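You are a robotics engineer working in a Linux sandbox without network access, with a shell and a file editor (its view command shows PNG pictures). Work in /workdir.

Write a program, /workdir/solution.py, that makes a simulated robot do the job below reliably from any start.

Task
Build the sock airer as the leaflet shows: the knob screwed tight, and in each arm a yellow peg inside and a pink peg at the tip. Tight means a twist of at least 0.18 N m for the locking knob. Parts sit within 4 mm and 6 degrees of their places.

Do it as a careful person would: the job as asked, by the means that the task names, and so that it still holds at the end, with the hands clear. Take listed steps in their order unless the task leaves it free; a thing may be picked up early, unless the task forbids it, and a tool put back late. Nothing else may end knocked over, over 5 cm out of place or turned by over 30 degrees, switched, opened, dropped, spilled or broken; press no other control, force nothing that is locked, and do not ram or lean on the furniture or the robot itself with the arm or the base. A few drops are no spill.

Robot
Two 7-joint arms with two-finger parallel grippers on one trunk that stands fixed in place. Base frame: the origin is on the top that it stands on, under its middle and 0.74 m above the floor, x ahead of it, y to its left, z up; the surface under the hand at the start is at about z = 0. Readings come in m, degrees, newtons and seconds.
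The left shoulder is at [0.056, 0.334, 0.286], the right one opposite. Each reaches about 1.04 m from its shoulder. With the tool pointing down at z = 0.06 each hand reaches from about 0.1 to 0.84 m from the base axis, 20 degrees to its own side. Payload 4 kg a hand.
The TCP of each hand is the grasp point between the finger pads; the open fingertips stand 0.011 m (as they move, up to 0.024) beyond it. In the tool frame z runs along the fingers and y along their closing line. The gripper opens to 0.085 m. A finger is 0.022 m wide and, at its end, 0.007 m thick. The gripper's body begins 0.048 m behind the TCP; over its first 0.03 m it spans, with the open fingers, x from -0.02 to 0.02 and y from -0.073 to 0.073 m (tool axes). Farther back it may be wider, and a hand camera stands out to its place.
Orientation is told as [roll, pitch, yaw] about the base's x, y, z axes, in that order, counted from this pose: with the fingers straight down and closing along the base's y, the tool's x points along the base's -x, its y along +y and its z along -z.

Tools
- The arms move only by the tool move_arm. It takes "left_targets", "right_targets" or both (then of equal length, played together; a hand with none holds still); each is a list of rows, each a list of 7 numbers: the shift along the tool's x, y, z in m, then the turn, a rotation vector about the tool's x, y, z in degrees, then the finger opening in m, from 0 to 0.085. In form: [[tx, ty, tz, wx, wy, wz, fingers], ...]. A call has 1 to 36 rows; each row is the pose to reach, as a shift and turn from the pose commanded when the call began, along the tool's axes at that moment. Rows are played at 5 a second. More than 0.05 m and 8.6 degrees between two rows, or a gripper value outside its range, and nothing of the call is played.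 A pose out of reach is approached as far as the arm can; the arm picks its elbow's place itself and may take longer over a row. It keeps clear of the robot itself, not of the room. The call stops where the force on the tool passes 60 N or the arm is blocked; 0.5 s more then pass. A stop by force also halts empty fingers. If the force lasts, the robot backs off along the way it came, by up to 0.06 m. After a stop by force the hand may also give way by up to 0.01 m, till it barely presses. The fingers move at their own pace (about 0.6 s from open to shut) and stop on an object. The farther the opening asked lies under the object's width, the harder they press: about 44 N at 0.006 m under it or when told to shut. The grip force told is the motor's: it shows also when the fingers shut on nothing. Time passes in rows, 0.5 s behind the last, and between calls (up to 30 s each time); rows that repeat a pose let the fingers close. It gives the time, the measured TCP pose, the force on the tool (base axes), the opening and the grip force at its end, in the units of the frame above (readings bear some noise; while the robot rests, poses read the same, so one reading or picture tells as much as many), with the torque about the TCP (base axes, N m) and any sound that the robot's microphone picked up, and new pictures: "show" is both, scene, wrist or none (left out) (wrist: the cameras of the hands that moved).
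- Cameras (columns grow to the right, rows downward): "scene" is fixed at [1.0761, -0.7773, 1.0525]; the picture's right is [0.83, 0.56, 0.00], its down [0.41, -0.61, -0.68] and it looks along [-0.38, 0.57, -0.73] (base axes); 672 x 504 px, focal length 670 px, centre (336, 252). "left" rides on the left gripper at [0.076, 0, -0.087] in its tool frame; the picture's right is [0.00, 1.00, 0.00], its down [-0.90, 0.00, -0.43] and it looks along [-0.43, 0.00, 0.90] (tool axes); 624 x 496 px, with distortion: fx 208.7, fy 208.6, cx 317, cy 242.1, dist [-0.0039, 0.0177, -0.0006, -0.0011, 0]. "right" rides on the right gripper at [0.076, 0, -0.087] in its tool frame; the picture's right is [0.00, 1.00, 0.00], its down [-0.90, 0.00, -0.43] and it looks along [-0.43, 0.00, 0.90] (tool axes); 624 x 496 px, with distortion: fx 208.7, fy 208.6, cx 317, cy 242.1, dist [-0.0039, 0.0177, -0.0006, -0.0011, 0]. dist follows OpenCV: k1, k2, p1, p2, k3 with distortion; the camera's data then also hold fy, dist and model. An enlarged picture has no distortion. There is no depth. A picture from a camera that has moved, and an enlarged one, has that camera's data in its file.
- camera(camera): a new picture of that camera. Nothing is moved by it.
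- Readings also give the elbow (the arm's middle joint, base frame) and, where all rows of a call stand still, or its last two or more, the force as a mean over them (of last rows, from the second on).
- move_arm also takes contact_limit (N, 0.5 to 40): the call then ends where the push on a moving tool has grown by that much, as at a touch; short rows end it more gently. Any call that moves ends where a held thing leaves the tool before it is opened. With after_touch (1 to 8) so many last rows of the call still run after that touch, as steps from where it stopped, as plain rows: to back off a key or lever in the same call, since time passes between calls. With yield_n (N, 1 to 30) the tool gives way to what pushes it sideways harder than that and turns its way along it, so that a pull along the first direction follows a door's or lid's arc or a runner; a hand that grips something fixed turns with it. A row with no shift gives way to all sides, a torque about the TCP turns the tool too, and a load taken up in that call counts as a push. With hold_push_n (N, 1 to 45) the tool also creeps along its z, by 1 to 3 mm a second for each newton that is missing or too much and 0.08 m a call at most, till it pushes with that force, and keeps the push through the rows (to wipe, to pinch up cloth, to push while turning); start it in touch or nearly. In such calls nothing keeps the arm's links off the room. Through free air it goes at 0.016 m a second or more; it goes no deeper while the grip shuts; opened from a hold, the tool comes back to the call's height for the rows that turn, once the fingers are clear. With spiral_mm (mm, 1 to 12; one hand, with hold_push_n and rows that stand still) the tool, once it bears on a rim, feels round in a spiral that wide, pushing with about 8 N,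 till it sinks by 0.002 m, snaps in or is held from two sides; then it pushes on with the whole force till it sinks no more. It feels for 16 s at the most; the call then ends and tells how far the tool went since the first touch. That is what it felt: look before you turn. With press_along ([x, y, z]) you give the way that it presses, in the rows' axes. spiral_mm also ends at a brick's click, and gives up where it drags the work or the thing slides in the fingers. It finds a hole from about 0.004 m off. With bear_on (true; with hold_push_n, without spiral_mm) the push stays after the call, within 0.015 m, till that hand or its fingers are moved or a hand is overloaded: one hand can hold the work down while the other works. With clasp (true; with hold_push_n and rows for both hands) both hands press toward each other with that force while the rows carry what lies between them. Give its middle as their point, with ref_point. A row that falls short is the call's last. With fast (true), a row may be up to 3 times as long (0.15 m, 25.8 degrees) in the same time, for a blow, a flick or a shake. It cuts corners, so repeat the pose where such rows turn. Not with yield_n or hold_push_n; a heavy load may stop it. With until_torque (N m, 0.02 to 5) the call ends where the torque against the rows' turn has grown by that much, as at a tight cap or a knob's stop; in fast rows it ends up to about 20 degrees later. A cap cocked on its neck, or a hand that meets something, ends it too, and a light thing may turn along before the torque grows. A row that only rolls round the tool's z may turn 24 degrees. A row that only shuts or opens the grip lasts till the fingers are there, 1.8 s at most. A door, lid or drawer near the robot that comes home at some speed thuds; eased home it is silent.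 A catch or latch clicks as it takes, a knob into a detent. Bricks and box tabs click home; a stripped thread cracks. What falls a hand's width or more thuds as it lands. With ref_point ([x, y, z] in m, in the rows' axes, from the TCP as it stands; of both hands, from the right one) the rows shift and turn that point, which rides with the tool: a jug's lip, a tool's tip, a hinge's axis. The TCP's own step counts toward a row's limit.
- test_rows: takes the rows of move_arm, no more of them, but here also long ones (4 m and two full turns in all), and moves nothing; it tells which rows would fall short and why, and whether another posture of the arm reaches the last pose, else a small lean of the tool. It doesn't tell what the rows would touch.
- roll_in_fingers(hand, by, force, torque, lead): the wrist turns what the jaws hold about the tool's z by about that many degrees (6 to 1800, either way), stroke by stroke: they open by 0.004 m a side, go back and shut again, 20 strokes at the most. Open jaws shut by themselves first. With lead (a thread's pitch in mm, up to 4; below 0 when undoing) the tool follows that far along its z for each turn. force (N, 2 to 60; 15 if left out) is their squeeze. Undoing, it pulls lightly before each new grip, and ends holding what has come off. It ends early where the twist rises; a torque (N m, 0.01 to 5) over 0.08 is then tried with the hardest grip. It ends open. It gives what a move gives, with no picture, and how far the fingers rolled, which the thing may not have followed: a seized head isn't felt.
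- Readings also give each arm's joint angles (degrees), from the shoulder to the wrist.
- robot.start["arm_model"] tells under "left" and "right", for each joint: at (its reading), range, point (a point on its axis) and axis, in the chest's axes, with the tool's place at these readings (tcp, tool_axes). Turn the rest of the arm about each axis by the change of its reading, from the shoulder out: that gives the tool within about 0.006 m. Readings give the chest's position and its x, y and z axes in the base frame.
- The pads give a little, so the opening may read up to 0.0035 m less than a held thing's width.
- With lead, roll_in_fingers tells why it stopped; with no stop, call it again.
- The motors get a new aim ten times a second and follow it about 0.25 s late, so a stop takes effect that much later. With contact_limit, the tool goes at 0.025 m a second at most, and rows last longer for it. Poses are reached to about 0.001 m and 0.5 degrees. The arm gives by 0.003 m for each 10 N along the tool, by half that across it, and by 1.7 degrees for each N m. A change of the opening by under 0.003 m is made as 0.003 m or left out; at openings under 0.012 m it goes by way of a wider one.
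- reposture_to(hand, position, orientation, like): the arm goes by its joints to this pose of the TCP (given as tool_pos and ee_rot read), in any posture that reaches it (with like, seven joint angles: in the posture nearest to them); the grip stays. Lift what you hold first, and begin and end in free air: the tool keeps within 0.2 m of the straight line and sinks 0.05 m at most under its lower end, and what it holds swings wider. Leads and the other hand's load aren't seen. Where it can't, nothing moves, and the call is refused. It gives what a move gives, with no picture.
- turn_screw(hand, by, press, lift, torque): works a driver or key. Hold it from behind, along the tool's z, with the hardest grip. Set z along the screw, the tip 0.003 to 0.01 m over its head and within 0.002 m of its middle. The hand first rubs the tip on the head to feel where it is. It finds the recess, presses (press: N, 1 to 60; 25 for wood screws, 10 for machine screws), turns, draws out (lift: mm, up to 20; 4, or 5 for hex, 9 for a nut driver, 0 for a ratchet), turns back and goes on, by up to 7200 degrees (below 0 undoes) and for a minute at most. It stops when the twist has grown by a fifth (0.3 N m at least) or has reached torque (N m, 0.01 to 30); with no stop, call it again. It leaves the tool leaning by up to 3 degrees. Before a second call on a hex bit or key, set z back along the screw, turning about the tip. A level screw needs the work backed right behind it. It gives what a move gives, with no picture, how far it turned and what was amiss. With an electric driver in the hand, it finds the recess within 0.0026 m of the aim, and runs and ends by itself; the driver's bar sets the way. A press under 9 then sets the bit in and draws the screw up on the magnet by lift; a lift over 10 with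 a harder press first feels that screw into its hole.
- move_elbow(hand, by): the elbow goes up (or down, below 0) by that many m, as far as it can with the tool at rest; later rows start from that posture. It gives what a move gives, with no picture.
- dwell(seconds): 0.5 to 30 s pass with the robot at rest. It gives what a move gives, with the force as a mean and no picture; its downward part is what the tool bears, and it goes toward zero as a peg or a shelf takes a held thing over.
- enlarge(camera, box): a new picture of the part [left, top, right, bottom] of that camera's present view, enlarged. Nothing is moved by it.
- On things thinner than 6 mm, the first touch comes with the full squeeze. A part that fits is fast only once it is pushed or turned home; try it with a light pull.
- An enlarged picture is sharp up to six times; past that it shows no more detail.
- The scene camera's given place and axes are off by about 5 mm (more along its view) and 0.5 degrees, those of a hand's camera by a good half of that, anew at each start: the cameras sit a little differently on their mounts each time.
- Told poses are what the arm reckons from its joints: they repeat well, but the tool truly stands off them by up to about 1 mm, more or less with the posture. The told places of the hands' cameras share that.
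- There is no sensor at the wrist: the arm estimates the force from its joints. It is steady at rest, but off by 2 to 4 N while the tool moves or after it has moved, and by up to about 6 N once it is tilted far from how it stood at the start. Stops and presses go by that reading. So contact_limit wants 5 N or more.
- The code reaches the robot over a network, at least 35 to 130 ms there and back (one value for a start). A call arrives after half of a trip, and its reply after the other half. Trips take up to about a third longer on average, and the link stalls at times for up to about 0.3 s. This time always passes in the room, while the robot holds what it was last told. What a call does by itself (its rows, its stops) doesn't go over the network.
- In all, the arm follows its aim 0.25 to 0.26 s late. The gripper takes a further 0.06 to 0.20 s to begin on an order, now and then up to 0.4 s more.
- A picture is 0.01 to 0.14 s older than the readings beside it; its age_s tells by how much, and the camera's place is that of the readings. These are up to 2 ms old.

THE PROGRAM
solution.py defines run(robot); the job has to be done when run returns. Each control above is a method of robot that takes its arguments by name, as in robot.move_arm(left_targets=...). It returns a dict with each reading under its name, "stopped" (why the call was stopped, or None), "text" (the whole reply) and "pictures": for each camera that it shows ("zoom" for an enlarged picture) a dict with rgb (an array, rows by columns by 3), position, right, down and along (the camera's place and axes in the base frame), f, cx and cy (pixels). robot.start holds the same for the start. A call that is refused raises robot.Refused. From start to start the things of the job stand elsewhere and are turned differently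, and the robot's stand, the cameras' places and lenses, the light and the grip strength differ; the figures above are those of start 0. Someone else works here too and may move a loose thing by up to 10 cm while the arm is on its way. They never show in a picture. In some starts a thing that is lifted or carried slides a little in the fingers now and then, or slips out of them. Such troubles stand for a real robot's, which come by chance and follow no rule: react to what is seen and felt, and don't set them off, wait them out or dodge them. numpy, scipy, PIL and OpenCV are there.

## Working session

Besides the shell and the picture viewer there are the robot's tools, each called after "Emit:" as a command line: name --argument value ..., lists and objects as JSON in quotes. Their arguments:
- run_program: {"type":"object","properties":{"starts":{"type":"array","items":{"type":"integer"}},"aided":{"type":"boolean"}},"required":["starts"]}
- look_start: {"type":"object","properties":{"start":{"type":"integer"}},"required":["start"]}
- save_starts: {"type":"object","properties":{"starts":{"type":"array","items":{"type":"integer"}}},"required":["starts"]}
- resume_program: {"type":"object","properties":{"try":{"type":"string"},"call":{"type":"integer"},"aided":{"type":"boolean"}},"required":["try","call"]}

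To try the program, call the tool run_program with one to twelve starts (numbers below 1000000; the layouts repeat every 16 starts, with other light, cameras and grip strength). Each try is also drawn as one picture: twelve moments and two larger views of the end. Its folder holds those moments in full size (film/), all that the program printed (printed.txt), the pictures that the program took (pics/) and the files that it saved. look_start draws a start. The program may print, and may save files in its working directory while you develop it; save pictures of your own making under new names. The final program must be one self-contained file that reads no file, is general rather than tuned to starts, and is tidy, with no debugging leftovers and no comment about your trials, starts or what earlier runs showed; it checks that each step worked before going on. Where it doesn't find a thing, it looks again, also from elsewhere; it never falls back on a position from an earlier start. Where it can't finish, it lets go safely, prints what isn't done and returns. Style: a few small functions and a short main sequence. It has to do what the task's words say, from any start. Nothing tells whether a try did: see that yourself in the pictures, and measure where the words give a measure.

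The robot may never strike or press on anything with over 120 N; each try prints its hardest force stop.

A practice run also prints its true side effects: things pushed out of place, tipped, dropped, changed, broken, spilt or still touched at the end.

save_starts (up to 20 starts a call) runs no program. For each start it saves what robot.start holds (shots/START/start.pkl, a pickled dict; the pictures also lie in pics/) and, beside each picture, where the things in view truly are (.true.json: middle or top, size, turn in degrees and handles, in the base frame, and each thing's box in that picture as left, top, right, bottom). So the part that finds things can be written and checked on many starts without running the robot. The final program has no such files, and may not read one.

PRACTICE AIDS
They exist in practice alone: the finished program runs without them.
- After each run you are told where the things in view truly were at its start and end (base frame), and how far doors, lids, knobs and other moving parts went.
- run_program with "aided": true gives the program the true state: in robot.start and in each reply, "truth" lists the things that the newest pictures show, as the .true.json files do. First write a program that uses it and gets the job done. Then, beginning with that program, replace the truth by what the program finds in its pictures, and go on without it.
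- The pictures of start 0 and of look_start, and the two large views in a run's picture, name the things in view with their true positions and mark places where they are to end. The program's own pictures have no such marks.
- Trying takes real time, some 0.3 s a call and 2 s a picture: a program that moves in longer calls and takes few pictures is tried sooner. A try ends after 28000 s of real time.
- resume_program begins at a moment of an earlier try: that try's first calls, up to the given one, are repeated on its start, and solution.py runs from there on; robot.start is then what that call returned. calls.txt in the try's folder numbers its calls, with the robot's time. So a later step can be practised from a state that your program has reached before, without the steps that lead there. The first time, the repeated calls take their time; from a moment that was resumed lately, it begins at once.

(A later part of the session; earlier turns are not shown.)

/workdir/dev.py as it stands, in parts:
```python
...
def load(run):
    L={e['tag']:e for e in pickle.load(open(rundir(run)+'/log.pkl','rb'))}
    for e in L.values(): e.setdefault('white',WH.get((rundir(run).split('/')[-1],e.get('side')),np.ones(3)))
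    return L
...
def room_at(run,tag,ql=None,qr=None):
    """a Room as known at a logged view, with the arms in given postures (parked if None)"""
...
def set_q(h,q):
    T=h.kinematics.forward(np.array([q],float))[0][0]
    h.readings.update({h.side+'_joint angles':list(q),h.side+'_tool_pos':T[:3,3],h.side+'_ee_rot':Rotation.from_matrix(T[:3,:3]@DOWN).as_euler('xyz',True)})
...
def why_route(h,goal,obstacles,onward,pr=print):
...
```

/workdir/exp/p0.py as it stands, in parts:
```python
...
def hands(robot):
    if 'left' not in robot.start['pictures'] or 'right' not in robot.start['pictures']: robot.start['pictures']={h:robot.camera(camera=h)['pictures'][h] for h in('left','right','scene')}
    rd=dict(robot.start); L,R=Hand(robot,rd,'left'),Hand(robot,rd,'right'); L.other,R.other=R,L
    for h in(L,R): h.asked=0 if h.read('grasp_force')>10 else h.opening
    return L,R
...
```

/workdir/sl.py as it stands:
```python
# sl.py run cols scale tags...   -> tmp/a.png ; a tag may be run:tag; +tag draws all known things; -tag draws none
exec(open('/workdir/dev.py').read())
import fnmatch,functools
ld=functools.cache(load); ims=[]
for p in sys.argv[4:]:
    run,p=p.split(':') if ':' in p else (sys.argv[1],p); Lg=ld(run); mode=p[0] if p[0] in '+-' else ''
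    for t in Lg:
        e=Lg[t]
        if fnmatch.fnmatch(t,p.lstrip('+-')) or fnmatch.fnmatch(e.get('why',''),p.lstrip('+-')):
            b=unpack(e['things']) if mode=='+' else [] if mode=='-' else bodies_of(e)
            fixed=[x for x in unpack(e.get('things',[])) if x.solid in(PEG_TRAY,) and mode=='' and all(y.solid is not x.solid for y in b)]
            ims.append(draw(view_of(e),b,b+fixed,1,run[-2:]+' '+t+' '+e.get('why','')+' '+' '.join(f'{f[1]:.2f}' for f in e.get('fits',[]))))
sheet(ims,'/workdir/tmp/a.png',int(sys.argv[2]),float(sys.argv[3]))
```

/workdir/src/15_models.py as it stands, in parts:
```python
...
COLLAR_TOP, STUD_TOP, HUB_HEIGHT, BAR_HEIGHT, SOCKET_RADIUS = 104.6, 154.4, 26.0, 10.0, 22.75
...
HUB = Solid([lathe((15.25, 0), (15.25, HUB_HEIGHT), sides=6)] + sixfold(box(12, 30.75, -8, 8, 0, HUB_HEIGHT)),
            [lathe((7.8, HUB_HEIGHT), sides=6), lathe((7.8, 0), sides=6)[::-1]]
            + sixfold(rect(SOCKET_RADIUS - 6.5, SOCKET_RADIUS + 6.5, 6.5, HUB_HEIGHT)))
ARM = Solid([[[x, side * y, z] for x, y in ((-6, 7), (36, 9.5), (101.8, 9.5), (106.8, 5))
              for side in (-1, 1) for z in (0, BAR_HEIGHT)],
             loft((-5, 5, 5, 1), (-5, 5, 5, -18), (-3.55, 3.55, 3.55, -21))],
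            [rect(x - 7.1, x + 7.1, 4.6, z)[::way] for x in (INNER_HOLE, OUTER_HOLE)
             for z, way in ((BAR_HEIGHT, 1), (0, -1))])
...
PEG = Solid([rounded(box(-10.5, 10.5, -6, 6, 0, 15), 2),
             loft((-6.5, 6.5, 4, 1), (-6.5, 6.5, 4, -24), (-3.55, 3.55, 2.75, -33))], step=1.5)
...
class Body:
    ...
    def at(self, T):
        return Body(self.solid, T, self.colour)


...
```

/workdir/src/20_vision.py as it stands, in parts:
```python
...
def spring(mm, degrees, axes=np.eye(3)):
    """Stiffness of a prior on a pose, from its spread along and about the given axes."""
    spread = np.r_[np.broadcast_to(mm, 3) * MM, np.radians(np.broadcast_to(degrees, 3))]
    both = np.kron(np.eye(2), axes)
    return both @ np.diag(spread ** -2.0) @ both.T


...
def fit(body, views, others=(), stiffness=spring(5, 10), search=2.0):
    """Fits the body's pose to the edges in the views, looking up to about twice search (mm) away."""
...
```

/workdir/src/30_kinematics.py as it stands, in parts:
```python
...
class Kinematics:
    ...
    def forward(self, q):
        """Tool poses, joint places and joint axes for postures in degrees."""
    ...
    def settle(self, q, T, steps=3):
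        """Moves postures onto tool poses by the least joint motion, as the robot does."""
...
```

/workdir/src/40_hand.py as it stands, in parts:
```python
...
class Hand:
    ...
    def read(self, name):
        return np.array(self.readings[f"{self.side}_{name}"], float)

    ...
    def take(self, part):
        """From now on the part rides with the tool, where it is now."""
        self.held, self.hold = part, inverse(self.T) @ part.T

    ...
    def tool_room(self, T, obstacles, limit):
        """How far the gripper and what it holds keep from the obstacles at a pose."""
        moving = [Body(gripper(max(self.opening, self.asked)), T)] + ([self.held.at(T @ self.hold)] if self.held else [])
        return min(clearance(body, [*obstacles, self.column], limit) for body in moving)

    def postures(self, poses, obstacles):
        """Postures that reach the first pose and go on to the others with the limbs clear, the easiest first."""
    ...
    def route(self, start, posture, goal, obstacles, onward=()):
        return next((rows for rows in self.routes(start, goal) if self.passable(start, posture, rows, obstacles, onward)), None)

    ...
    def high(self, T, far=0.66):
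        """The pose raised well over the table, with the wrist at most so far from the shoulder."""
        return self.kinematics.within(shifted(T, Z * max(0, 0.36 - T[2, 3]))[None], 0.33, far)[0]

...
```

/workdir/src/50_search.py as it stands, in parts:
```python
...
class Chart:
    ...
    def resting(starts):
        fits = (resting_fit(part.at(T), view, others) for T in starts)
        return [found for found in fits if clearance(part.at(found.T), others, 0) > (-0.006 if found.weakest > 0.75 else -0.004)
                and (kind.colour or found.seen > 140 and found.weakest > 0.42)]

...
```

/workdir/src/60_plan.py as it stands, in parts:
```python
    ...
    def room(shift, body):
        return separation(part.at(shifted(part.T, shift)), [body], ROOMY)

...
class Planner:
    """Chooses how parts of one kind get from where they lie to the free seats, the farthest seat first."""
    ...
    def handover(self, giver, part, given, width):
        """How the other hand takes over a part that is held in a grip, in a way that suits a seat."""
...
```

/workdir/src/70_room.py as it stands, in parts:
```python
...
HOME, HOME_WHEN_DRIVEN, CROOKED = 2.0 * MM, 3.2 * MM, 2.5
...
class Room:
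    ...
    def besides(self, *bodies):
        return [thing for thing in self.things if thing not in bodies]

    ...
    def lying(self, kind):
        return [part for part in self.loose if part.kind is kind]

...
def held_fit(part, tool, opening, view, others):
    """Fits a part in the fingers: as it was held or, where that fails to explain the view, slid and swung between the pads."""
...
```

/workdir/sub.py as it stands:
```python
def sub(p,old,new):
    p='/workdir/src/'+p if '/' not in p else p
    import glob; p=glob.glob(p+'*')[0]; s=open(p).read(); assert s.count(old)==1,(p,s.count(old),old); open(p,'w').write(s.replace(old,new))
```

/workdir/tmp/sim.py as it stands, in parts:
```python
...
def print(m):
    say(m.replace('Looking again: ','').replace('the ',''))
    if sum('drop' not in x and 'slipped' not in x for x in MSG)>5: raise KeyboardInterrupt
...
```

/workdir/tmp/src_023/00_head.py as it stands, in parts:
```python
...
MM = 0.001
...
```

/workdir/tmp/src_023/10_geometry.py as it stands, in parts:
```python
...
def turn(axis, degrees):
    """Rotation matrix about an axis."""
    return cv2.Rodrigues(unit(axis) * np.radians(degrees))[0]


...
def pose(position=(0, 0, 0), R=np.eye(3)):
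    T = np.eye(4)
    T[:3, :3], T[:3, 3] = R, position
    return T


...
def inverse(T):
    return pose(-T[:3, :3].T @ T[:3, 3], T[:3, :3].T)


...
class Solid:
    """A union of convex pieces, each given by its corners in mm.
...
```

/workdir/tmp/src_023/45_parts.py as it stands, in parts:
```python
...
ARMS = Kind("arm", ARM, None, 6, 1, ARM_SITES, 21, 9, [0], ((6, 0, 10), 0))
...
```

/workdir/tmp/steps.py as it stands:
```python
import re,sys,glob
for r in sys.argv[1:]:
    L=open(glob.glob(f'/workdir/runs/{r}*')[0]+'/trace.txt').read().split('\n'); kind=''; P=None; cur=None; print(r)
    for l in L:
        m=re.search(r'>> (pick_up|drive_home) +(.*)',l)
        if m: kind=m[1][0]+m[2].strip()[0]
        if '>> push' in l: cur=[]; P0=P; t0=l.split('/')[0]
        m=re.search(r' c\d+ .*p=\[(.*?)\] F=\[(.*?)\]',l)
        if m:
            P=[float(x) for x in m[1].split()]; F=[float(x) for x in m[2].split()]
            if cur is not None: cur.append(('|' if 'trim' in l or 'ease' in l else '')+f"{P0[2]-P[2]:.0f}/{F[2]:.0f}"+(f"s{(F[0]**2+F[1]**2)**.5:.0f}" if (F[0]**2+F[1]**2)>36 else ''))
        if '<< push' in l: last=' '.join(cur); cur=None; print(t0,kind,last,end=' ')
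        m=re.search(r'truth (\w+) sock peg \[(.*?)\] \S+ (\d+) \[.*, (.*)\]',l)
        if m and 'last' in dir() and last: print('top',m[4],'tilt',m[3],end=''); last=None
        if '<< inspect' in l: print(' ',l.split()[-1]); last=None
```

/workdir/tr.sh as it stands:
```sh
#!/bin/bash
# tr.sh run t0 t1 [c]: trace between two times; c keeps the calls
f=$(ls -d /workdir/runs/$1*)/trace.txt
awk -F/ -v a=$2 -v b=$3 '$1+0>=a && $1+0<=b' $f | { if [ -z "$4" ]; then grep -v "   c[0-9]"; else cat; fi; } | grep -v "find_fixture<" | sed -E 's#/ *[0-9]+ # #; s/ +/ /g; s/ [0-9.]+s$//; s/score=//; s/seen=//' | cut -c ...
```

```bash
cd /workdir && python3 sl.py 024_start88 4 0.55 020_start62:v328 v218 v219 024_start91:v103 020_start58:v80 024_start91:v104 023_start77:v134 023_start77:v148; W=170 ./tr.sh 024_start88 546 860 | grep -v "0.00 0\|peg p\|knob p\|<<\|>> e\|>> push\|fit v.* measure_loose\|TRAY" | head -70
```

```text
 567.0 >> survey arm
 572.2 idn v182 explore<survey arm p=[ 686.2 -197.5 25.7] yaw=45.0 tilt=11.3 0.98 421 cov=1.00
 572.2 idn v183 explore<survey arm p=[652.3 -79.6 20. ] yaw=-116.6 tilt=37.9 0.96 486 cov=1.00
 572.2 idn v189 explore<survey arm p=[ 690.8 -204.3 20.2] yaw=43.7 tilt=93.4 0.54 251 cov=1.00
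 610.1 idn v208 explore<survey arm p=[ 385.7 -116.2 10.6] yaw=-30.5 tilt=175.6 0.92 345 cov=1.00
 620.3 >> pick_up arm
 620.3 plan pickup {'cost': 8.9, 'part': array([ 686., -197., 26.]), 'hand': 'left', 'grasp': ((8, 15, 1), 22), 'opening': 36}
 631.0 truth airer arm [0.72, -0.163, 0.01] 45.0 11 [-0.017, 0.036]
 631.0 idn v212 measure_loose<pick_up arm p=[ 684.7 -197.6 25.5] yaw=45.4 tilt=11.1 0.93 426 cov=1.00 d=[-1.5 -0.2 -0.2 -0.3 -0.6 0.5]
 631.0 plan pickup {'cost': 7.86, 'part': array([ 685., -198., 26.]), 'hand': 'left', 'grasp': ((8, 15, 1), 22), 'opening': 36}
 642.3 fit v213 held_fit<measure_held ARM p=[ 661. -181.8 117. ] yaw=44.9 tilt=10.8 0.83 400 cov=1.00 d=[-0.4 -0.1 -0.5 0.6 0.9 -0.3]
 642.3 >> insert left 
 646.8 fit v214 held_fit<measure_held ARM p=[385.3 -3.2 199. ] yaw=-62.1 tilt=0.2 0.82 398 cov=1.00 d=[-0.5 -1. -0. -0.1 0.4 -0. ]
 646.8 fit v215 measure_seat<sight_seat blueHUB p=[440.3 -4. 104.8] yaw=-1.5 tilt=1.6 0.83 430 cov=1.00 d=[-1.7 -0.4 0.2 -1.2 1.1 0.4]
 658.0 fit v216 held_fit<measure_held ARM p=[452. -23.7 130.6] yaw=-61.8 tilt=1.4 0.87 347 cov=1.00 d=[ 0.3 0.1 1.2 1.1 0.8 -0.5]
 658.0 >> leave_in_seat left 
 660.1 >> inspect arm left
 660.1 truth airer arm [0.48, -0.067, 0.123] -59.0 3 [0.105, 0.142]
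 660.1 fit v217 seated_fit<inspect ARM p=[453. -23.8 131. ] yaw=-58.6 tilt=3.2 0.90 406 cov=1.00 d=[ 1.4 -0.4 0.4 1.9 2.6 2.9]
 660.1 >> pick_up arm
 660.1 plan handover {'cost': 0.0, 'grasp': ((1, 0, 1), 19), 'opening': 39, 'release': 24}
 660.1 plan pickup {'cost': 5.681, 'part': array([ 386., -116., 11.]), 'hand': 'left', 'grasp': ((13, 180, 1), 10), 'opening': 24}
 664.8 truth airer arm [0.429, -0.142, 0.016] -30.0 180 [0.0, 0.031]
 664.8 idn v218 measure_loose<pick_up arm p=[ 384.8 -116. 10. ] yaw=-30.3 tilt=179.5 0.97 372 cov=1.00 d=[-0.9 0.2 -0.6 4.1 -2.6 0.2]
 664.8 plan handover {'cost': 1.6, 'grasp': ((3, 0, -1), 19), 'opening': 39, 'release': 33}
 664.8 plan pickup {'cost': 8.743, 'part': array([ 385., -116., 10.]), 'hand': 'left', 'grasp': ((1, 180, -1), 19), 'opening': 33}
 667.5 truth airer arm [0.429, -0.142, 0.016] -30.0 180 [0.0, 0.031]
 667.5 idn v219 measure_loose<pick_up arm p=[ 385.2 -116.7 9.8] yaw=-30.3 tilt=179.5 0.91 346 cov=1.00 d=[ 0.4 -0.7 -0.2 -0.5 -0.3 -0. ]
 667.5 plan handover {'cost': 1.6, 'grasp': ((3, 0, -1), 19), 'opening': 39, 'release': 33}
 667.5 plan pickup {'cost': 8.077, 'part': array([ 385., -117., 10.]), 'hand': 'left', 'grasp': ((1, 180, -1), 19), 'opening': 33}
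 679.6 fit v220 held_fit<measure_held ARM p=[ 384. -117.3 110.5] yaw=-30.0 tilt=179.5 0.88 306 cov=1.00 d=[-0.2 -0.2 -0.2 0. 0.3 -0.2]
 679.6 plan handover {'cost': 1.6, 'grasp': ((3, 0, -1), 19), 'opening': 39, 'release': 33}
 679.6 >> pass_over left 
 685.0 fit v221 held_fit<measure_held ARM p=[500.3 4.9 336.8] yaw=-179.0 tilt=90.0 0.85 292 cov=1.00 d=[-1.3 0.9 -1.3 0.2 0. -0. ]
 690.3 fit v222 held_fit<measure_held ARM p=[501.9 4.9 338.3] yaw=-138.7 tilt=89.6 0.95 354 cov=1.00 d=[ 1.6 -0. 1.5 -0.3 -0.1 0.2]
 699.5 fit v223 held_fit<measure_held ARM p=[502.1 4.8 338.4] yaw=-136.3 tilt=89.6 0.89 287 cov=1.00 d=[ 0.1 -0.2 0.2 0. -0.1 0.1]
 699.5 >> insert right 
 710.3 fit v224 held_fit<measure_held ARM p=[393.9 19.9 193.5] yaw=177.8 tilt=2.4 0.91 307 cov=1.00 d=[-2.2 0.2 -5.2 0. 2.7 -0.4]
 710.3 fit v225 measure_seat<sight_seat blueHUB p=[441. -4.2 104.9] yaw=1.2 tilt=1.0 0.90 485 cov=1.00 d=[ 0.3 -0.8 0.3 -0.4 0.9 2.7]
 721.3 fit v226 held_fit<measure_held ARM p=[418.6 -5.1 131.7] yaw=-179.0 tilt=1.4 0.92 307 cov=1.00 d=[-0. -0.2 2.2 0. -1.3 -0.1]
 721.3 >> leave_in_seat right 
 723.3 >> inspect arm right
 723.3 truth airer arm [0.368, -0.006, 0.123] -179.0 3 [0.105, 0.142]
 723.3 fit v227 seated_fit<inspect ARM p=[417.9 -5.3 131.2] yaw=-178.8 tilt=2.7 0.98 347 cov=1.00 d=[-0.8 -0.8 0.6 0. -2.7 -0. ]
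 723.3 >> pick_up arm
 723.3 plan handover {'cost': 0.0, 'grasp': ((1, 0, 1), 19), 'opening': 33, 'release': 24}
 723.3 plan pickup {'cost': 10.283, 'part': array([652., -80., 20.]), 'hand': 'right', 'grasp': ((12, 60, 1), 10), 'opening': 24}
 727.6 truth airer arm [0.626, -0.123, 0.01] -116.0 38 [-0.013, 0.033]
 727.6 idn v228 measure_loose<pick_up arm p=[651.4 -79.3 19.9] yaw=-116.5 tilt=37.7 0.97 448 cov=1.00 d=[-0.9 0.3 -0.1 0.2 -0.4 0.1]
 727.6 plan handover {'cost': 0.0, 'grasp': ((1, 0, 1), 19), 'opening': 33, 'release': 24}
 727.6 plan pickup {'cost': 10.613, 'part': array([651., -79., 20.]), 'hand': 'right', 'grasp': ((12, 60, 1), 10), 'opening': 24}
 738.6 fit v229 held_fit<measure_held ARM p=[627.8 -74.2 114.3] yaw=-116.1 tilt=37.5 0.95 473 cov=1.00 d=[ 0.2 0.2 -0.7 -0.3 0.2 -0.3]
 738.6 plan handover {'cost': 0.0, 'grasp': ((1, 0, 1), 19), 'opening': 33, 'release': 24}
 738.6 >> pass_over right 
 743.0 fit v230 held_fit<measure_held ARM p=[478.1 6.3 255.1] yaw=-0.6 tilt=30.2 0.94 469 cov=1.00 d=[ 0.9 -0.5 -0.3 0.2 -0.1 -0.1]
 746.5 fit v231 held_fit<measure_held ARM p=[477.1 6.4 254.8] yaw=0.0 tilt=30.0 0.92 328 cov=1.00 d=[-1. 0.1 -0.3 0.3 -0.1 0.6]
 755.7 fit v232 held_fit<measure_held ARM p=[477.3 6.2 254.3] yaw=-0.2 tilt=30.0 0.91 281 cov=1.00 d=[ 0.2 -0.1 -0.4 -0.1 0.1 -0.3]
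 755.7 >> insert left 
 770.5 fit v233 held_fit<measure_held ARM p=[410. 43.1 199.1] yaw=-118.7 tilt=0.2 0.80 300 cov=1.00 d=[-1.5 -0.8 0.1 0. 0.1 0.1]
 770.5 fit v234 measure_seat<sight_seat blueHUB p=[440.7 -4.1 104.8] yaw=1.4 tilt=0.2 0.79 287 cov=1.00 d=[-0.7 -0.1 0.2 0.1 -0.2 0.2]
 783.1 fit v235 held_fit<measure_held ARM p=[429.6 -24.9 131.4] yaw=-118.4 tilt=3.8 0.73 278 cov=1.00 d=[-0. 0.4 3.6 3.4 -1.9 0.6]
 783.1 >> leave_in_seat left 
 785.4 >> inspect arm left
 785.4 truth airer arm [0.407, -0.069, 0.123] -119.0 3 [0.105, 0.142]
 785.4 fit v236 seated_fit<inspect ARM p=[429.9 -24.8 131.7] yaw=-118.6 tilt=2.9 0.84 325 cov=1.00 d=[ 0.1 -0.7 1.1 2.5 -1.5 -0. ]
 785.4 >> review 
 793.9 fit v237 review<in_order ARM p=[465. -2.2 130.4] yaw=1.1 tilt=2.7 0.96 374 cov=1.00 d=[ 1. 0.9 -0.2 1.1 2.4 -0.3]
 793.9 fit v237 review<in_order ARM p=[452.7 17. 130.4] yaw=61.1 tilt=2.8 0.84 408 cov=1.00 d=[ 0.7 -0. -0.2 -1. 2.6 -0.4]
 793.9 fit v237 review<in_order ARM p=[430.4 14.6 130. ] yaw=121.0 tilt=1.7 0.91 296 cov=1.00 d=[ 2.1 -1.5 -0.6 -1. 1.4 -0.5]
 793.9 fit v237 review<in_order ARM p=[418.2 -3.8 130.3] yaw=-178.7 tilt=2.6 0.96 282 cov=1.00 d=[ 1.1 1.8 -0.3 0.5 -2.6 -0.1]
```

View /workdir/tmp/a.png

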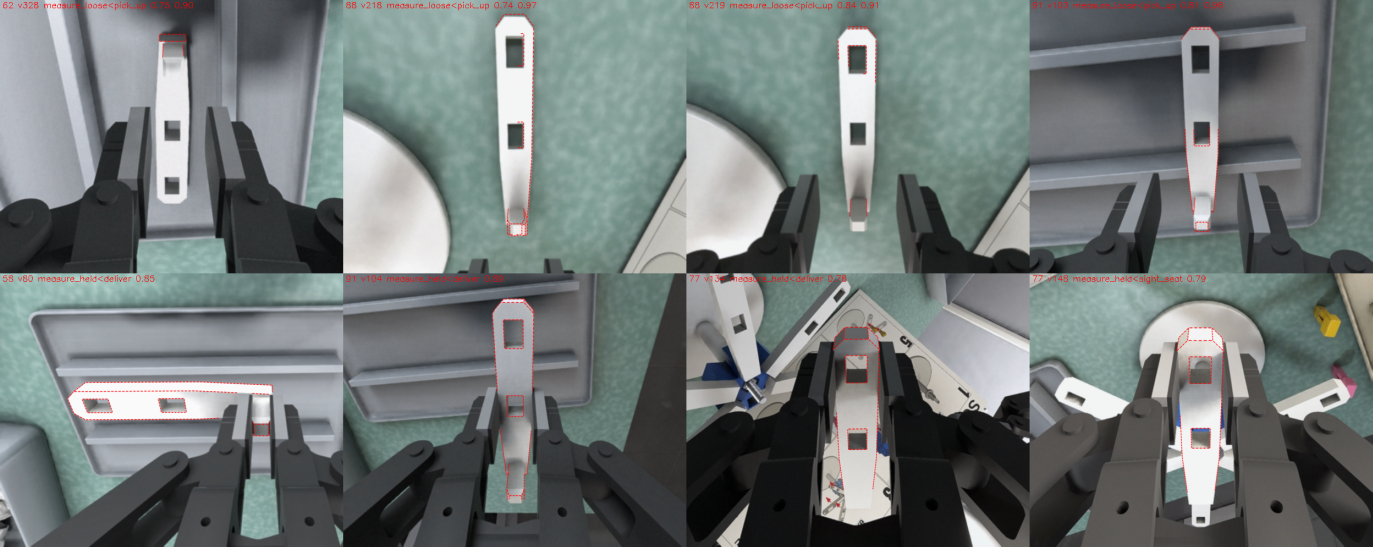

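```bash
cd /workdir && python3 - <<'E'
from sub import sub
sub('50','''        fits += resting([max(fits, key=merit).T @ pose(Z * BAR_HEIGHT * MM, turn(X, 180))])''','''        fits += resting([max(fits, key=merit).T @ OTHER_FACE])''')
sub('15','''KNOB = Solid(''','''OTHER_FACE = pose(Z * BAR_HEIGHT * MM, turn(X, 180))
KNOB = Solid(''')
sub('70','''    found = held_fit(part, hand.T, hand.opening, view, room.besides(part))
''','''    found = held_fit(part, hand.T, hand.opening, view, room.besides(part))
    if part.kind is ARMS:
        flipped = fit(part.at(found.T @ OTHER_FACE), [view], room.besides(part), spring(2, 2), 1.0)
        found = flipped if flipped.evidence * flipped.score > found.evidence * found.score + 7 else found
''')
E
W=200 ./tr.sh 024_start91 135 152 | tail -8;  W=220 ./tr.sh 024_start91 385 413 c | tail -22; echo; grep -n "truth yellow" runs/024_start93/trace.txt | grep -v "0.02[0-9]\]" | cut -c1-150; python3 tmp/steps.py 024_start93 | tail -24
```

```text
 140.6 >> pick_up arm
 140.6 plan pickup {'cost': 0.866, 'part': array([ 632., -453., 29.]), 'hand': 'right', 'grasp': ((1, 0, 1), 19), 'opening': 33}
 151.0 truth airer arm [0.581, -0.402, 0.044] 91.0 180 [0.028, 0.059]
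 151.0 fit v43 measure_loose<pick_up ARM p=[ 632.1 -453.3 29.1] yaw=95.8 tilt=0.3 0.12 330 cov=1.00 d=[-0. 0. 0. -0. -0. 0.]
 151.0 idn v43 measure_loose<pick_up arm p=[ 627. -403.2 23.3] yaw=95.8 tilt=0.0 0.00 0 cov=1.00 d=[-5.1 50.1 -5.7 0.3 -0.1 0. ]
 151.0 !! Looking again: the arm is not where it was.
 151.0 >> take_stock 
 151.0 >> withdraw right 
 395.1 plan pickup {'cost': 5.791, 'part': array([ 580., -453., 39.]), 'hand': 'right', 'grasp': ((1, 180, -1), 19), 'opening': 33}
 399.1 c296 r 14 travel<go p=[ 581. -406.5 112.4] F=[ 0.8 -0.6 1.3] op=33.6 [-8. 40. 1. 85. -1. 54. 99.] 
 399.1 truth airer arm [0.581, -0.402, 0.044] 91.0 180 [0.028, 0.059]
 399.1 fit v103 measure_loose<pick_up ARM p=[ 580.4 -452.9 38.7] yaw=90.2 tilt=179.9 0.81 339 cov=1.00 d=[ 0.1 -0. 0. 0. -0. -0. ]
 399.1 idn v103 measure_loose<pick_up arm p=[ 580.4 -452. 37.9] yaw=90.3 tilt=179.7 0.96 337 cov=1.00 d=[ 0.1 0.8 -0.8 0.3 0. 0. ]
 399.1 plan handover {'cost': 1.6, 'grasp': ((3, 0, 1), 19), 'opening': 39, 'release': 33}
 399.1 plan pickup {'cost': 5.643, 'part': array([ 580., -452., 38.]), 'hand': 'right', 'grasp': ((1, 180, -1), 19), 'opening': 33}
 400.2 c298 r 1 trim<grip p=[ 580.3 -404.5 76.6] F=[ 0.4 -0.5 1.7] op=33.6 
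 401.1 c299 r 1 trim<grip p=[ 580.6 -405. 76.2] F=[ 0.3 -0.9 1.2] op=33.6 
 402.0 c300 r 1 trim<grip p=[ 580.8 -405.7 76.3] F=[1.4 0.3 0.4] op=33.6 
 403.6 c301 r 1 grip<pick_up p=[ 579.7 -405.3 51.5] F=[0.3 0.4 0.6] op=33.6 
 404.4 c302 r 1 trim<grip p=[ 579.4 -405.2 51.1] F=[-1.8 0.9 0.1] op=33.6 
 405.2 c303 r 1 trim<grip p=[ 580.5 -405.1 51.6] F=[-0.6 0.9 0. ] op=33.6 
 406.5 c304 r 1 fingers<grip p=[ 580.5 -405.1 51.7] F=[-0.4 0.9 0.3] op=19.1 
 408.7 c305 r 1 pick_up<next_step p=[ 580.4 -405.1 92.2] F=[ 1.6 -0.5 1.6] op=19.1 
 409.7 c306 r 2 pick_up<next_step p=[ 580.4 -404.6 152. ] F=[ 1. 0. -0.6] op=19.1 
 409.7 fit v104 held_fit<measure_held ARM p=[ 580.4 -452.1 138.6] yaw=90.1 tilt=179.6 0.89 285 cov=1.00 d=[ 0.1 -0.4 0.1 -0.2 -0. -0.2]
 409.7 plan handover {'cost': 1.6, 'grasp': ((3, 0, 1), 19), 'opening': 39, 'release': 33}
 409.7 >> pass_over right 
 412.5 c308 r 7 rise<change_posture p=[ 579.8 -404.8 359.8] F=[ 0.4 -1.3 0.6] op=18.8 [-8. 30. 0. 56. -0. 94. 99.] 
 412.5 !! Looking again: the right hand found no way to its goal.
 412.5 >> take_stock 

704: 761.6/ 944   truth yellow sock peg [0.48, -0.002, 0.132] 13.0 1 [0.108, 0.157]
753: 797.2/ 989   truth yellow sock peg [0.387, -0.089, 0.135] -107.0 1 [0.111, 0.159]
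803: 833.7/1043   truth yellow sock peg [0.43, 0.051, 0.132] 73.0 1 [0.108, 0.156]
852: 871.4/1097   truth yellow sock peg [0.338, -0.037, 0.137] 13.0 0 [0.113, 0.161]
858: 872.9/1099   truth yellow sock peg [0.338, -0.037, 0.137] 13.0 0 [0.113, 0.161]
874: 881.1/1114   truth yellow sock peg [0.338, -0.037, 0.132] 13.0 0 [0.108, 0.156]
923: 914.6/1162   truth yellow sock peg [0.358, 0.033, 0.133] 134.0 2 [0.108, 0.157]
1144:1060.8/1387   truth yellow sock peg [0.429, 0.051, 0.132] 74.0 1 [0.108, 0.156]
  False
 329.2 da 6/0 10/4 10/12 10/19 10/27s8 5/-0   True
 369.1 pa 6/-0 12/1 15/4 16/6 18/7 16/-2   True
 438.1 pa 6/0 12/0 16/4 18/6 19/6 18/0   True
 472.6 pl    False
  False
  True
 716.7 py 2/6 8/6 14/7 20/7 26/8 28/14 31/20 32/27 29/-5   True
 752.6 py 2/6 8/6 13/6 19/6 26/5 28/12 29/20 31/24 30/-3 top 0.157 tilt 1  True
 787.6 py 4/3 10/3 16/4 22/4 28/4 29/13 32/20 32/30s7 27/-4 top 0.159 tilt 1  True
 823.6 py 3/4 8/6 13/6 20/6 25/6 29/10 30/20 32/24 32/26 31/-2 top 0.156 tilt 1  True
 861.5 py 3/5 8/7 14/7 20/7 27/7 28/16 33/20 33/30s8 28/-7 top 0.161 tilt 0  False
  False
 876.4 dy 5/3 9/8 10/17 10/29s9 3/-1 top 0.156 tilt 0  True
 905.6 py 2/7 6/9 12/10 18/10 24/10 27/14 30/19 33/24 32/-4 top 0.157 tilt 2  True
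 944.6 pp 3/5 5/11 11/12 17/12 23/12 29/12 31/20 33/23 32/28 29/-2 top 0.157 tilt 2  True
 980.7 pp 3/4 8/4 14/4 20/4 26/5 29/10 30/17 33/21 33/26 32/2 top 0.157 tilt 2  True
1015.0 pp 3/6 8/6 15/6 21/7 27/7 29/17 32/25 25/-7 top 0.158 tilt 1  True
1050.0 pp 3/3 5/10 10/10 16/11 22/11 28/11 30/17 35/19 35/25 33/3 33/0 top 0.156 tilt 1  True
1087.7 pp 3/7 7/10 13/11 19/11 25/12 28/18 33/21 36/22 39/22 40/27s8 35/-3   False
  True
1113.3 dp 4/4 5/12 5/24s7 6/32s9 -0/-1   True
1149.9 pp 4/4 8/8 14/7 19/8 25/8 30/11 31/18 36/21 35/29 32/-1 top 0.157 tilt 2  True
  True
```

```bash
cd /workdir && cat > tmp/t34.py <<'E'
import re,glob,collections
rows=[]
for f in sorted(glob.glob('/workdir/runs/02[0345]*/trace.txt')):
    L=open(f).read().split('\n')
    for i,l in enumerate(L):
        if '<< inspect home' in l:
            j=i
            while j>0 and ' truth ' not in L[j] and '>> inspect' not in L[j]: j-=1
            m=re.search(r'truth (\w+) sock peg \[(.*?)\] \S+ (\d+) \[(.*?), (.*?)\]',L[j])
            fits=[re.search(r'p=\[(.*?)\].*tilt=(\S+) score=(\S+) seen=(\d+)',x) for x in L[j:i] if 'seated_fit' in x and 'PEG' in x]
            if m and fits:
                g=max(fits,key=lambda g:(float(g[3])-.35)*int(g[4])); p=[float(x) for x in g[1].split()]; c=[float(x)*1e3 for x in m[2].split(',')]
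                if abs(p[0]-c[0])+abs(p[1]-c[1])<8: rows.append((c[2]-132,round(p[2]-140.6,1),f.split('/')[-2][-2:],l.split('/')[0].strip(),m[1][0],l.split()[-1],g[3],g[4]))
d=collections.defaultdict(list)
for r in rows: d[round(r[0])].append(r[1])
for k in sorted(d): print(k,sorted(d[k]))
print([r for r in rows if r[0]>1.5])
E
python3 tmp/t34.py; W=200 ./tr.sh 024_start93 780 798 c
```

```text
-1 [-0.2]
0 [-1.3, -1.1, -1.0, -1.0, -0.8, -0.8, -0.8, -0.7, -0.6, -0.6, -0.6, -0.6, -0.6, -0.5, -0.4, -0.4, -0.4, -0.3, -0.3, -0.3, -0.3, -0.2, -0.2, -0.2, -0.2, -0.1, -0.1, -0.1, 0.0, 0.0, 0.0, 0.1, 0.2, 0.2, 0.3, 0.3, 0.3, 0.3, 0.4, 0.4, 0.5, 1.1, 1.1, 1.3, 6.3, 6.4, 6.6, 8.5, 8.7, 9.0, 9.3, 9.9, 10.4, 10.9, 11.1, 11.3, 11.4, 11.4, 11.7, 11.7, 11.8, 11.8, 11.8, 11.9, 12.0, 13.2, 13.4, 13.4]
1 [-0.9, -0.2, -0.1, 0.1, 0.2, 0.4, 0.4, 0.5, 0.8, 1.4, 1.7, 4.0, 7.4]
2 [2.3, 2.5]
3 [1.4, 2.1, 2.2, 3.7, 3.7]
5 [4.1, 4.3, 6.1, 6.7]
15 [9.7, 11.7]
[(3.0, 3.7, '55', '778.1', 'y', 'False', '0.92', '74'), (3.0, 3.7, '55', '779.8', 'y', 'False', '0.92', '74'), (2.0, 2.5, '55', '1042.2', 'p', 'False', '0.84', '74'), (2.0, 2.3, '55', '1043.8', 'p', 'False', '0.83', '74'), (15.0, 11.7, '55', '1099.0', 'p', 'False', '0.57', '68'), (15.0, 9.7, '55', '1100.9', 'p', 'False', '0.51', '74'), (5.0, 6.7, '55', '1191.4', 'p', 'False', '0.76', '68'), (5.0, 6.1, '55', '1193.0', 'p', 'False', '0.76', '68'), (3.0, 2.2, '62', '1385.2', 'y', 'False', '0.91', '76'), (3.0, 2.1, '62', '1386.4', 'y', 'True', '0.88', '76'), (3.0, 1.4, '93', '797.2', 'y', 'True', '0.96', '74'), (5.0, 4.1, '93', '871.4', 'y', 'False', '0.80', '88'), (5.0, 4.3, '93', '872.9', 'y', 'False', '0.78', '85')]
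 780.9 c494 r 18 travel<go p=[356.5 -79. 238.4] F=[ 0.7 -0.8 -0.2] op=12.2 [ 7. 21. -45. 101. 16. 66. 18.] 
 780.9 fit v117 held_fit<measure_held yellowPEG p=[355.8 -78.5 210.4] yaw=-106.1 tilt=0.9 0.78 78 cov=1.00 d=[-0.8 0.6 -0.9 -1. -0.5 0.3]
 780.9 fit v118 measure_seat<sight_seat ARM p=[401.8 -41.2 131. ] yaw=-107.1 tilt=0.5 0.89 293 cov=1.00 d=[ 1.9 -1. 0.4 -0.1 0.5 -0.4]
 782.1 c497 r 1 try_seat<insert p=[389.3 -89.2 238.4] F=[ 0.2 -1.4 -0.5] op=12.2 
 782.1 >> enter right 
 784.0 c498 r 1 enter<try_seat p=[387.2 -89.8 205.7] F=[ 0.5 -1.2 -0.8] op=12.2 
 784.8 c499 r 1 trim<enter p=[388.4 -90.1 204.1] F=[ 0.4 -1.1 -0.9] op=12.2 
 785.5 c500 r 1 trim<enter p=[388.3 -90.1 204.1] F=[ 0.4 -1.1 -1. ] op=12.2 
 786.3 c501 r 1 trim<enter p=[388.1 -89.3 203.9] F=[ 0.6 -1.1 -1.3] op=12.2 
 787.6 c502 r 4 enter<try_seat p=[387.9 -89.8 196.2] F=[ 0.1 -1.1 -1.3] op=12.2 
 787.6 << enter [ 0.5 -1.2 -0.8]
 787.6 >> push right yellow peg 
 788.4 c503 r 1 push<try_seat p=[388.5 -89.4 192.5] F=[ 0.1 -2.2 3.3] op=12.2 
 789.2 c504 r 1 push<try_seat p=[388.1 -90.7 186.5] F=[-0.5 -0.6 3.3] op=12.2 
 789.9 c505 r 1 push<try_seat p=[388.3 -90.2 180.7] F=[ 0.1 -2.1 4.1] op=12.2 
 790.7 c506 r 1 push<try_seat p=[388.1 -90.5 174.7] F=[ 0.1 -0.7 4. ] op=12.2 
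 791.5 c507 r 1 push<try_seat p=[388.5 -90.2 168.6] F=[ 0.4 -1.2 3.6] op=12.2 
 792.2 c508 r 1 push<try_seat p=[388.4 -89.9 167.3] F=[-0.4 -2.8 13.4] op=12.2 
 793.0 c509 r 1 push<try_seat p=[388.6 -89.9 164.5] F=[-0.8 -4.4 19.6] op=12.2 
 793.7 c510 r 1 push<try_seat p=[388.6 -90. 164.5] F=[-3.6 -6.3 29.9] op=12.2 
 794.5 c511 r 1 push<try_seat p=[388.2 -88.4 169.5] F=[ 1.9 2.2 -4.3] op=12.2 
 794.5 << push 0.0267
 794.5 fit v119 held_fit<measure_held yellowPEG p=[386.8 -88.5 144.6] yaw=-106.8 tilt=0.9 0.92 50 cov=1.00 d=[-0.4 -1. 3.1 -0.8 0.5 0.3]
 794.5 >> leave_in_seat right 
 796.1 c513 r 1 fingers<let_go p=[388.2 -88.5 169.6] F=[ 1. -0.8 -0.8] op=25.9 
 797.2 c514 r 2 let_go<leave_in_seat p=[389.3 -89.6 232.2] F=[ 0.6 -0.9 -1. ] op=25.9 
 797.2 >> inspect yellow peg right
 797.2 truth yellow sock peg [0.387, -0.089, 0.135] -107.0 1 [0.111, 0.159]
 797.2 fit v120 seated_fit<inspect yellowPEG p=[386.8 -89.5 142. ] yaw=-106.8 tilt=0.3 0.96 74 cov=1.00 d=[-0.4 -0.6 1.4 0.2 -0.2 0.3]
 797.2 << inspect home True
 797.2 >> pick_up yellow peg
 797.2 plan pickup {'cost': 1.585, 'part': array([281., 305., 38.]), 'hand': 'right', 'grasp': ((0, 0, 1), 12), 'opening': 26}
```

```bash
cd /workdir && python3 - <<'E'
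import re,glob,collections
d=collections.defaultdict(list)
for f in sorted(glob.glob('/workdir/runs/02[0345]*/trace.txt')):
    L=open(f).read().split('\n')
    for i,l in enumerate(L):
        if '<< inspect home' in l:
            j=i
            while j>0 and ' truth ' not in L[j] and '>> inspect' not in L[j]: j-=1
            fits=[re.search(r'inspect (\w+) p=\[(.*?)\].*score=(\S+) seen=(\d+) cov=(\S+)',x) for x in L[j:i] if 'seated_fit' in x]
            g=max(fits,key=lambda g:(float(g[3])*float(g[5])**2-.35)*int(g[4]))
            k=re.sub('[a-z]','',g[1]); d[k].append(round(float(g[2].split()[2])-dict(ARM=130.6,HUB=104.6,KNOB=140.6,PEG=140.6)[k],1))
for k in d: print(k,sorted(d[k]))
E
W=200 ./tr.sh 024_start91 412 520 c | grep -v "fit v\|idn\|truth" | tail -32 | cut -c1-150
```

```text
HUB [-0.5, -0.4, -0.4, -0.3, -0.2, -0.1, -0.1, 0.1, 0.3, 0.4, 0.4]
ARM [-3.3, -2.6, -1.9, -1.3, -0.8, -0.4, 0.0, 0.0, 0.1, 0.2, 0.2, 0.2, 0.3, 0.4, 0.4, 0.4, 0.5, 0.5, 0.5, 0.5, 0.6, 0.6, 0.6, 0.6, 0.7, 0.7, 0.7, 0.7, 0.8, 0.8, 0.8, 0.8, 0.9, 0.9, 0.9, 0.9, 0.9, 0.9, 1.0, 1.0, 1.0, 1.1, 1.1, 1.1, 1.1, 1.1, 1.1, 1.2, 1.2, 1.2, 1.2, 1.3, 1.4, 1.4, 1.7, 1.7, 1.8, 2.0, 2.8, 2.9, 3.0, 3.4, 4.3, 4.4, 4.4, 4.4, 4.5, 4.6, 4.9]
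KNOB [-0.6, -0.5, -0.2, -0.1, -0.1, 0.0, 0.3, 0.4, 0.4, 7.5, 7.5, 7.6, 7.9]
PEG [-1.3, -1.1, -1.1, -1.1, -1.0, -1.0, -1.0, -0.9, -0.9, -0.8, -0.8, -0.8, -0.7, -0.6, -0.6, -0.6, -0.6, -0.6, -0.5, -0.4, -0.4, -0.4, -0.4, -0.3, -0.3, -0.3, -0.3, -0.2, -0.2, -0.2, -0.2, -0.2, -0.2, -0.2, -0.2, -0.1, -0.1, -0.1, -0.1, -0.1, -0.1, 0.0, 0.0, 0.0, 0.1, 0.1, 0.1, 0.2, 0.2, 0.2, 0.2, 0.3, 0.3, 0.3, 0.3, 0.3, 0.3, 0.4, 0.4, 0.4, 0.4, 0.5, 0.5, 0.5, 0.6, 0.6, 0.7, 0.8, 1.0, 1.0, 1.1, 1.1, 1.1, 1.1, 1.3, 1.4, 1.4, 1.7, 1.9, 1.9, 2.0, 2.1, 2.2, 2.3, 2.5, 2.5, 3.4, 3.7, 3.7, 4.0, 4.1, 4.1, 4.3, 4.4, 4.7, 5.1, 5.3, 5.7, 6.1, 6.3, 6.4, 6.4, 6.6, 6.7, 6.8, 7.2, 7.4, 7.8, 8.0, 8.3, 8.5, 8.7, 8.8, 8.9, 9.0, 9.3, 9.6, 9.7, 9.7, 9.9, 9.9, 10.1, 10.1, 10.3, 10.3, 10.4, 10.7, 10.7, 10.7, 10.9, 11.0, 11.1, 11.1, 11.2, 11.3, 11.3, 11.3, 11.4, 11.4, 11.4, 11.7, 11.7, 11.7, 11.7, 11.8, 11.8, 11.8, 11.9, 12.0, 12.0, 12.3, 12.5, 13.2, 13.4, 13.4, 13.4]
 478.1 c343 l reposture_to repose<change_posture p=[349.1 59.6 359.5] F=[-0.2 -0.2 -0.8] op=19.1 [ -6. 28. -79. 83. 27. 91. 73.] 
 480.1 c344 l 7 travel<go p=[446.4 -32.1 224. ] F=[ 0.3 -0.1 0.1] op=19.1 [ 12. 48. -64. 75. 42. 82. 70.] 
 481.9 c347 l 3 try_seat<insert p=[ 427.5 -150.2 224.5] F=[1.7 0.1 0.5] op=19.1 
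 481.9 >> enter left 
 484.2 c348 l 1 enter<try_seat p=[ 427.3 -150.3 180.7] F=[0.1 0.7 0.3] op=19.1 
 485.0 c349 l 1 trim<enter p=[ 427.2 -151.4 178.9] F=[0.5 0.8 0.1] op=19.1 
 485.8 c350 l 1 trim<enter p=[ 428.4 -150.3 179. ] F=[0.6 0.1 0.2] op=19.1 
 486.6 c351 l 1 trim<enter p=[ 426.8 -150.7 179.4] F=[ 0.7 0.5 -0.9] op=19.1 
 488.2 c352 l 5 enter<try_seat p=[ 427.8 -150. 170.7] F=[ 0.7 -0.1 -0.3] op=19.1 
 488.2 << enter [0.1 0.7 0.3]
 488.2 >> push left arm 
 489.1 c353 l 1 push<try_seat p=[ 428.4 -150.3 164.7] F=[ 0. -0.1 0.2] op=19.1 
 489.9 c354 l 1 push<try_seat p=[ 427.7 -150.4 158. ] F=[ 0.4 -0.4 -1.1] op=19.1 
 490.7 c355 l 1 push<try_seat p=[ 427.6 -150.7 153.9] F=[-0.4 -0.2 2. ] op=19.1 
 491.5 c356 l 1 push<try_seat p=[ 427.3 -150.9 153. ] F=[-0.5 -0.3 3.7] op=19.1 
 492.3 c357 l 1 push<try_seat p=[ 427.5 -150. 153.9] F=[-0.1 -1.5 1.5] op=19.1 
 492.3 << push 0.01679999999999998
 492.3 >> leave_in_seat left 
 493.7 c359 l 1 fingers<let_go p=[ 427.5 -150. 153.6] F=[ 0.6 -0.7 -0.6] op=33.6 
 494.7 c360 l 2 let_go<leave_in_seat p=[ 427.5 -149.8 213.3] F=[ 0.5 -0.2 -0.4] op=33.6 
 494.7 >> inspect arm left
 494.7 << inspect home True
 494.7 >> review 
 500.6 c362 l 24 travel<park p=[421.6 540.1 359.8] F=[ 0.5 -1.6 -0.3] op=33.6 [-51. 17. -29. 79. 8. 86. -8.] 
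 502.8 c363 l reposture_to repose<park p=[423.3 539.4 359.4] F=[ 1.2 -0.1 -1. ] op=33.6 [-30. 15. 0. 80. 0. 86. 0.] 
 506.6 c364 r 12 travel<go p=[496.9 -72.8 299.8] F=[0.2 0.7 0. ] op=85.3 [ 22. 29. -14. 71. 7. 81. -66.] 
 506.6 >> survey locking knob
 506.6 >> explore 
 510.9 c366 r 12 travel<park p=[ 423.7 -538.2 358.8] F=[ 1. -0.3 -0.3] op=85.3 [-30. 15. 0. 80. -0. 86. 0.] 
 514.1 c367 l 9 travel<go p=[434.4 195.3 267.9] F=[ 0.6 -1.1 -0.9] op=85.3 [ 3. 4. -24. 114. 15. 45. -37.] 
 514.1 >> pick_up locking knob
 514.1 plan pickup {'cost': 0.146, 'part': array([467., 263., 4.]), 'hand': 'left', 'grasp': ((2, 0, -1), 33), 'opening': 47}
```

```bash
cd /workdir && python3 - <<'E'
from sub import sub
sub('70','HOME, HOME_WHEN_DRIVEN, CROOKED = 2.0 * MM, 3.2 * MM, 2.5','CROOKED = 2.5')
sub('70','''            seat.home = offset.above < (HOME_WHEN_DRIVEN if seat.drives else HOME) and offset.angle < 10''','''            seat.home = offset.above < seat.slack and offset.angle < 10''')
sub('45','''    def offset(self, T):''','''    @property
    def slack(self):
        """How high a part may seem to stand and still count as home: more so once it has been driven in."""
        return min((1.0 if self.kind.solid is PEG else 2.0) + 1.2 * self.drives, 3.2) * MM

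    def offset(self, T):''')
E
cat > tmp/t35.py <<'E'
exec(open('/workdir/dev.py').read())
room=room_at('024_start91','v104',None,[-8,40,1,85,-1,54,99]); e=load('024_start91')['v104']; h=room.hands[1]
q=h.kinematics.settle(np.array([[-8,33,1,80,-1,65,99.]]),e['hands'][0][0][None],5)[0]; set_q(h,q); h.readings['right_opening']=0.019; h.asked=0
p=room.lying(ARMS)[0]; h.take(p)
pl=Planner(room,ARMS); ho=pl.handover(h,p,inverse(h.hold),19); goal=ho.place@inverse(h.hold)
obst=room.besides(p)+h.other.bodies
set_q(h,[-8,30,0,56,0,94,99])
why_route(h,goal,obst,())
for above in (h.high(goal,far) for far in (0.66,0.55,0.45)):
    print(above[:3,3].round(3),h.tool_room(above,obst,0.02))
    for q in h.postures([above],obst):
        P=h.kinematics.forward(np.linspace(h.posture,q,12))[0]
        print(q.round(),bool(h.route(above,q,goal,obst)),[round(h.tool_room(T,obst,0.02)*1e3) for T in P],(P[:,2,3]*1e3).round())
E
python3 tmp/t35.py; grep -c . runs/024_start91/calls.txt; sed -n '305,313p' runs/024_start91/calls.txt | cut -c1-250
```

```text
q [-8. 30.  0. 56.  0. 94. 99.] from [ 579. -402.  363.] to [500. -18. 291.] [-0.  1. -0.] tool room [12.0, 12.0] postures [array([  0.,  46.,   0., 108., -90.,  90., -25.]), array([-17.,  50., -26., 107., -81.,  72., -26.]), array([-30.,  59., -49., 107., -70.,  54., -31.]), array([ 18.,  49.,  27., 109., -99., 108., -26.])]
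26 margin -90.0 at 15 [ -7.   1. -25. 129.  87.   0.  89.] jump 40.0 room 12.0 at 0 ('FOREARM', 'ARM')
27 margin 11.0 at 18 [  0.   7.  -5. 134.  60. -38. 144.] jump 15.0 room 12.0 at 0 ('FOREARM', 'ARM')
31 margin -116.0 at 30 [136. -84.  97. 110. -21.  26. 291.] jump 30.0 room 12.0 at 0 ('FOREARM', 'ARM')
26 margin -90.0 at 15 [ -7.   1. -25. 129.  87.   0.  89.] jump 40.0 room 12.0 at 0 ('FOREARM', 'ARM')
26 margin -90.0 at 15 [ -7.   1. -25. 129.  87.   0.  89.] jump 40.0 room 12.0 at 0 ('FOREARM', 'ARM')
27 margin 11.0 at 18 [  0.   7.  -5. 134.  60. -38. 144.] jump 15.0 room 12.0 at 0 ('FOREARM', 'ARM')
31 margin -116.0 at 30 [136. -84.  97. 110. -21.  26. 291.] jump 30.0 room 12.0 at 0 ('FOREARM', 'ARM')
26 margin -90.0 at 15 [ -7.   1. -25. 129.  87.   0.  89.] jump 40.0 room 12.0 at 0 ('FOREARM', 'ARM')
[ 0.5  -0.02  0.36] 0.02
[  0.  38.   0. 107. -90.  90. -34.] True [20, 20, 20, 20, 20, 20, 20, 20, 20, 20, 20, 20] [363. 335. 316. 305. 301. 304. 311. 322. 334. 345. 354. 360.]
[-20.  42. -30. 106. -81.  72. -36.] True [20, 20, 20, 20, 20, 20, 20, 20, 20, 20, 20, 20] [363. 332. 310. 297. 292. 294. 301. 312. 326. 339. 351. 360.]
[-33.  52. -54. 106. -70.  54. -41.] True [20, 20, 20, 20, 20, 20, 20, 20, 20, 20, 20, 20] [363. 325. 296. 277. 268. 268. 275. 288. 304. 323. 342. 360.]
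[ 21.  41.  31. 108. -99. 108. -36.] True [20, 20, 20, 20, 20, 20, 20, 20, 20, 20, 20, 20] [363. 333. 312. 301. 298. 301. 309. 319. 331. 342. 352. 360.]
[ 0.5  -0.02  0.36] 0.02
[  0.  38.   0. 107. -90.  90. -34.] True [20, 20, 20, 20, 20, 20, 20, 20, 20, 20, 20, 20] [363. 335. 316. 305. 301. 304. 311. 322. 334. 345. 354. 360.]
[-20.  42. -30. 106. -81.  72. -36.] True [20, 20, 20, 20, 20, 20, 20, 20, 20, 20, 20, 20] [363. 332. 310. 297. 292. 294. 301. 312. 326. 339. 351. 360.]
[-33.  52. -54. 106. -70.  54. -41.] True [20, 20, 20, 20, 20, 20, 20, 20, 20, 20, 20, 20] [363. 325. 296. 277. 268. 268. 275. 288. 304. 323. 342. 360.]
[ 21.  41.  31. 108. -99. 108. -36.] True [20, 20, 20, 20, 20, 20, 20, 20, 20, 20, 20, 20] [363. 333. 312. 301. 298. 301. 309. 319. 331. 342. 352. 360.]
[ 0.5  -0.02  0.36] 0.02
[  0.  38.   0. 107. -90.  90. -34.] True [20, 20, 20, 20, 20, 20, 20, 20, 20, 20, 20, 20] [363. 335. 316. 305. 301. 304. 311. 322. 334. 345. 354. 360.]
[-20.  42. -30. 106. -81.  72. -36.] True [20, 20, 20, 20, 20, 20, 20, 20, 20, 20, 20, 20] [363. 332. 310. 297. 292. 294. 301. 312. 326. 339. 351. 360.]
[-33.  52. -54. 106. -70.  54. -41.] True [20, 20, 20, 20, 20, 20, 20, 20, 20, 20, 20, 20] [363. 325. 296. 277. 268. 268. 275. 288. 304. 323. 342. 360.]
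[ 21.  41.  31. 108. -99. 108. -36.] True [20, 20, 20, 20, 20, 20, 20, 20, 20, 20, 20, 20] [363. 333. 312. 301. 298. 301. 309. 319. 331. 342. 352. 360.]
884
305 408.7 s move_arm
306 409.7 s move_arm
307 409.8 s enlarge
308 412.5 s move_arm
309 418.1 s move_arm
310 420.1 s reposture_to
311 422.0 s move_arm
312 422.1 s enlarge
313 424.2 s move_arm
```

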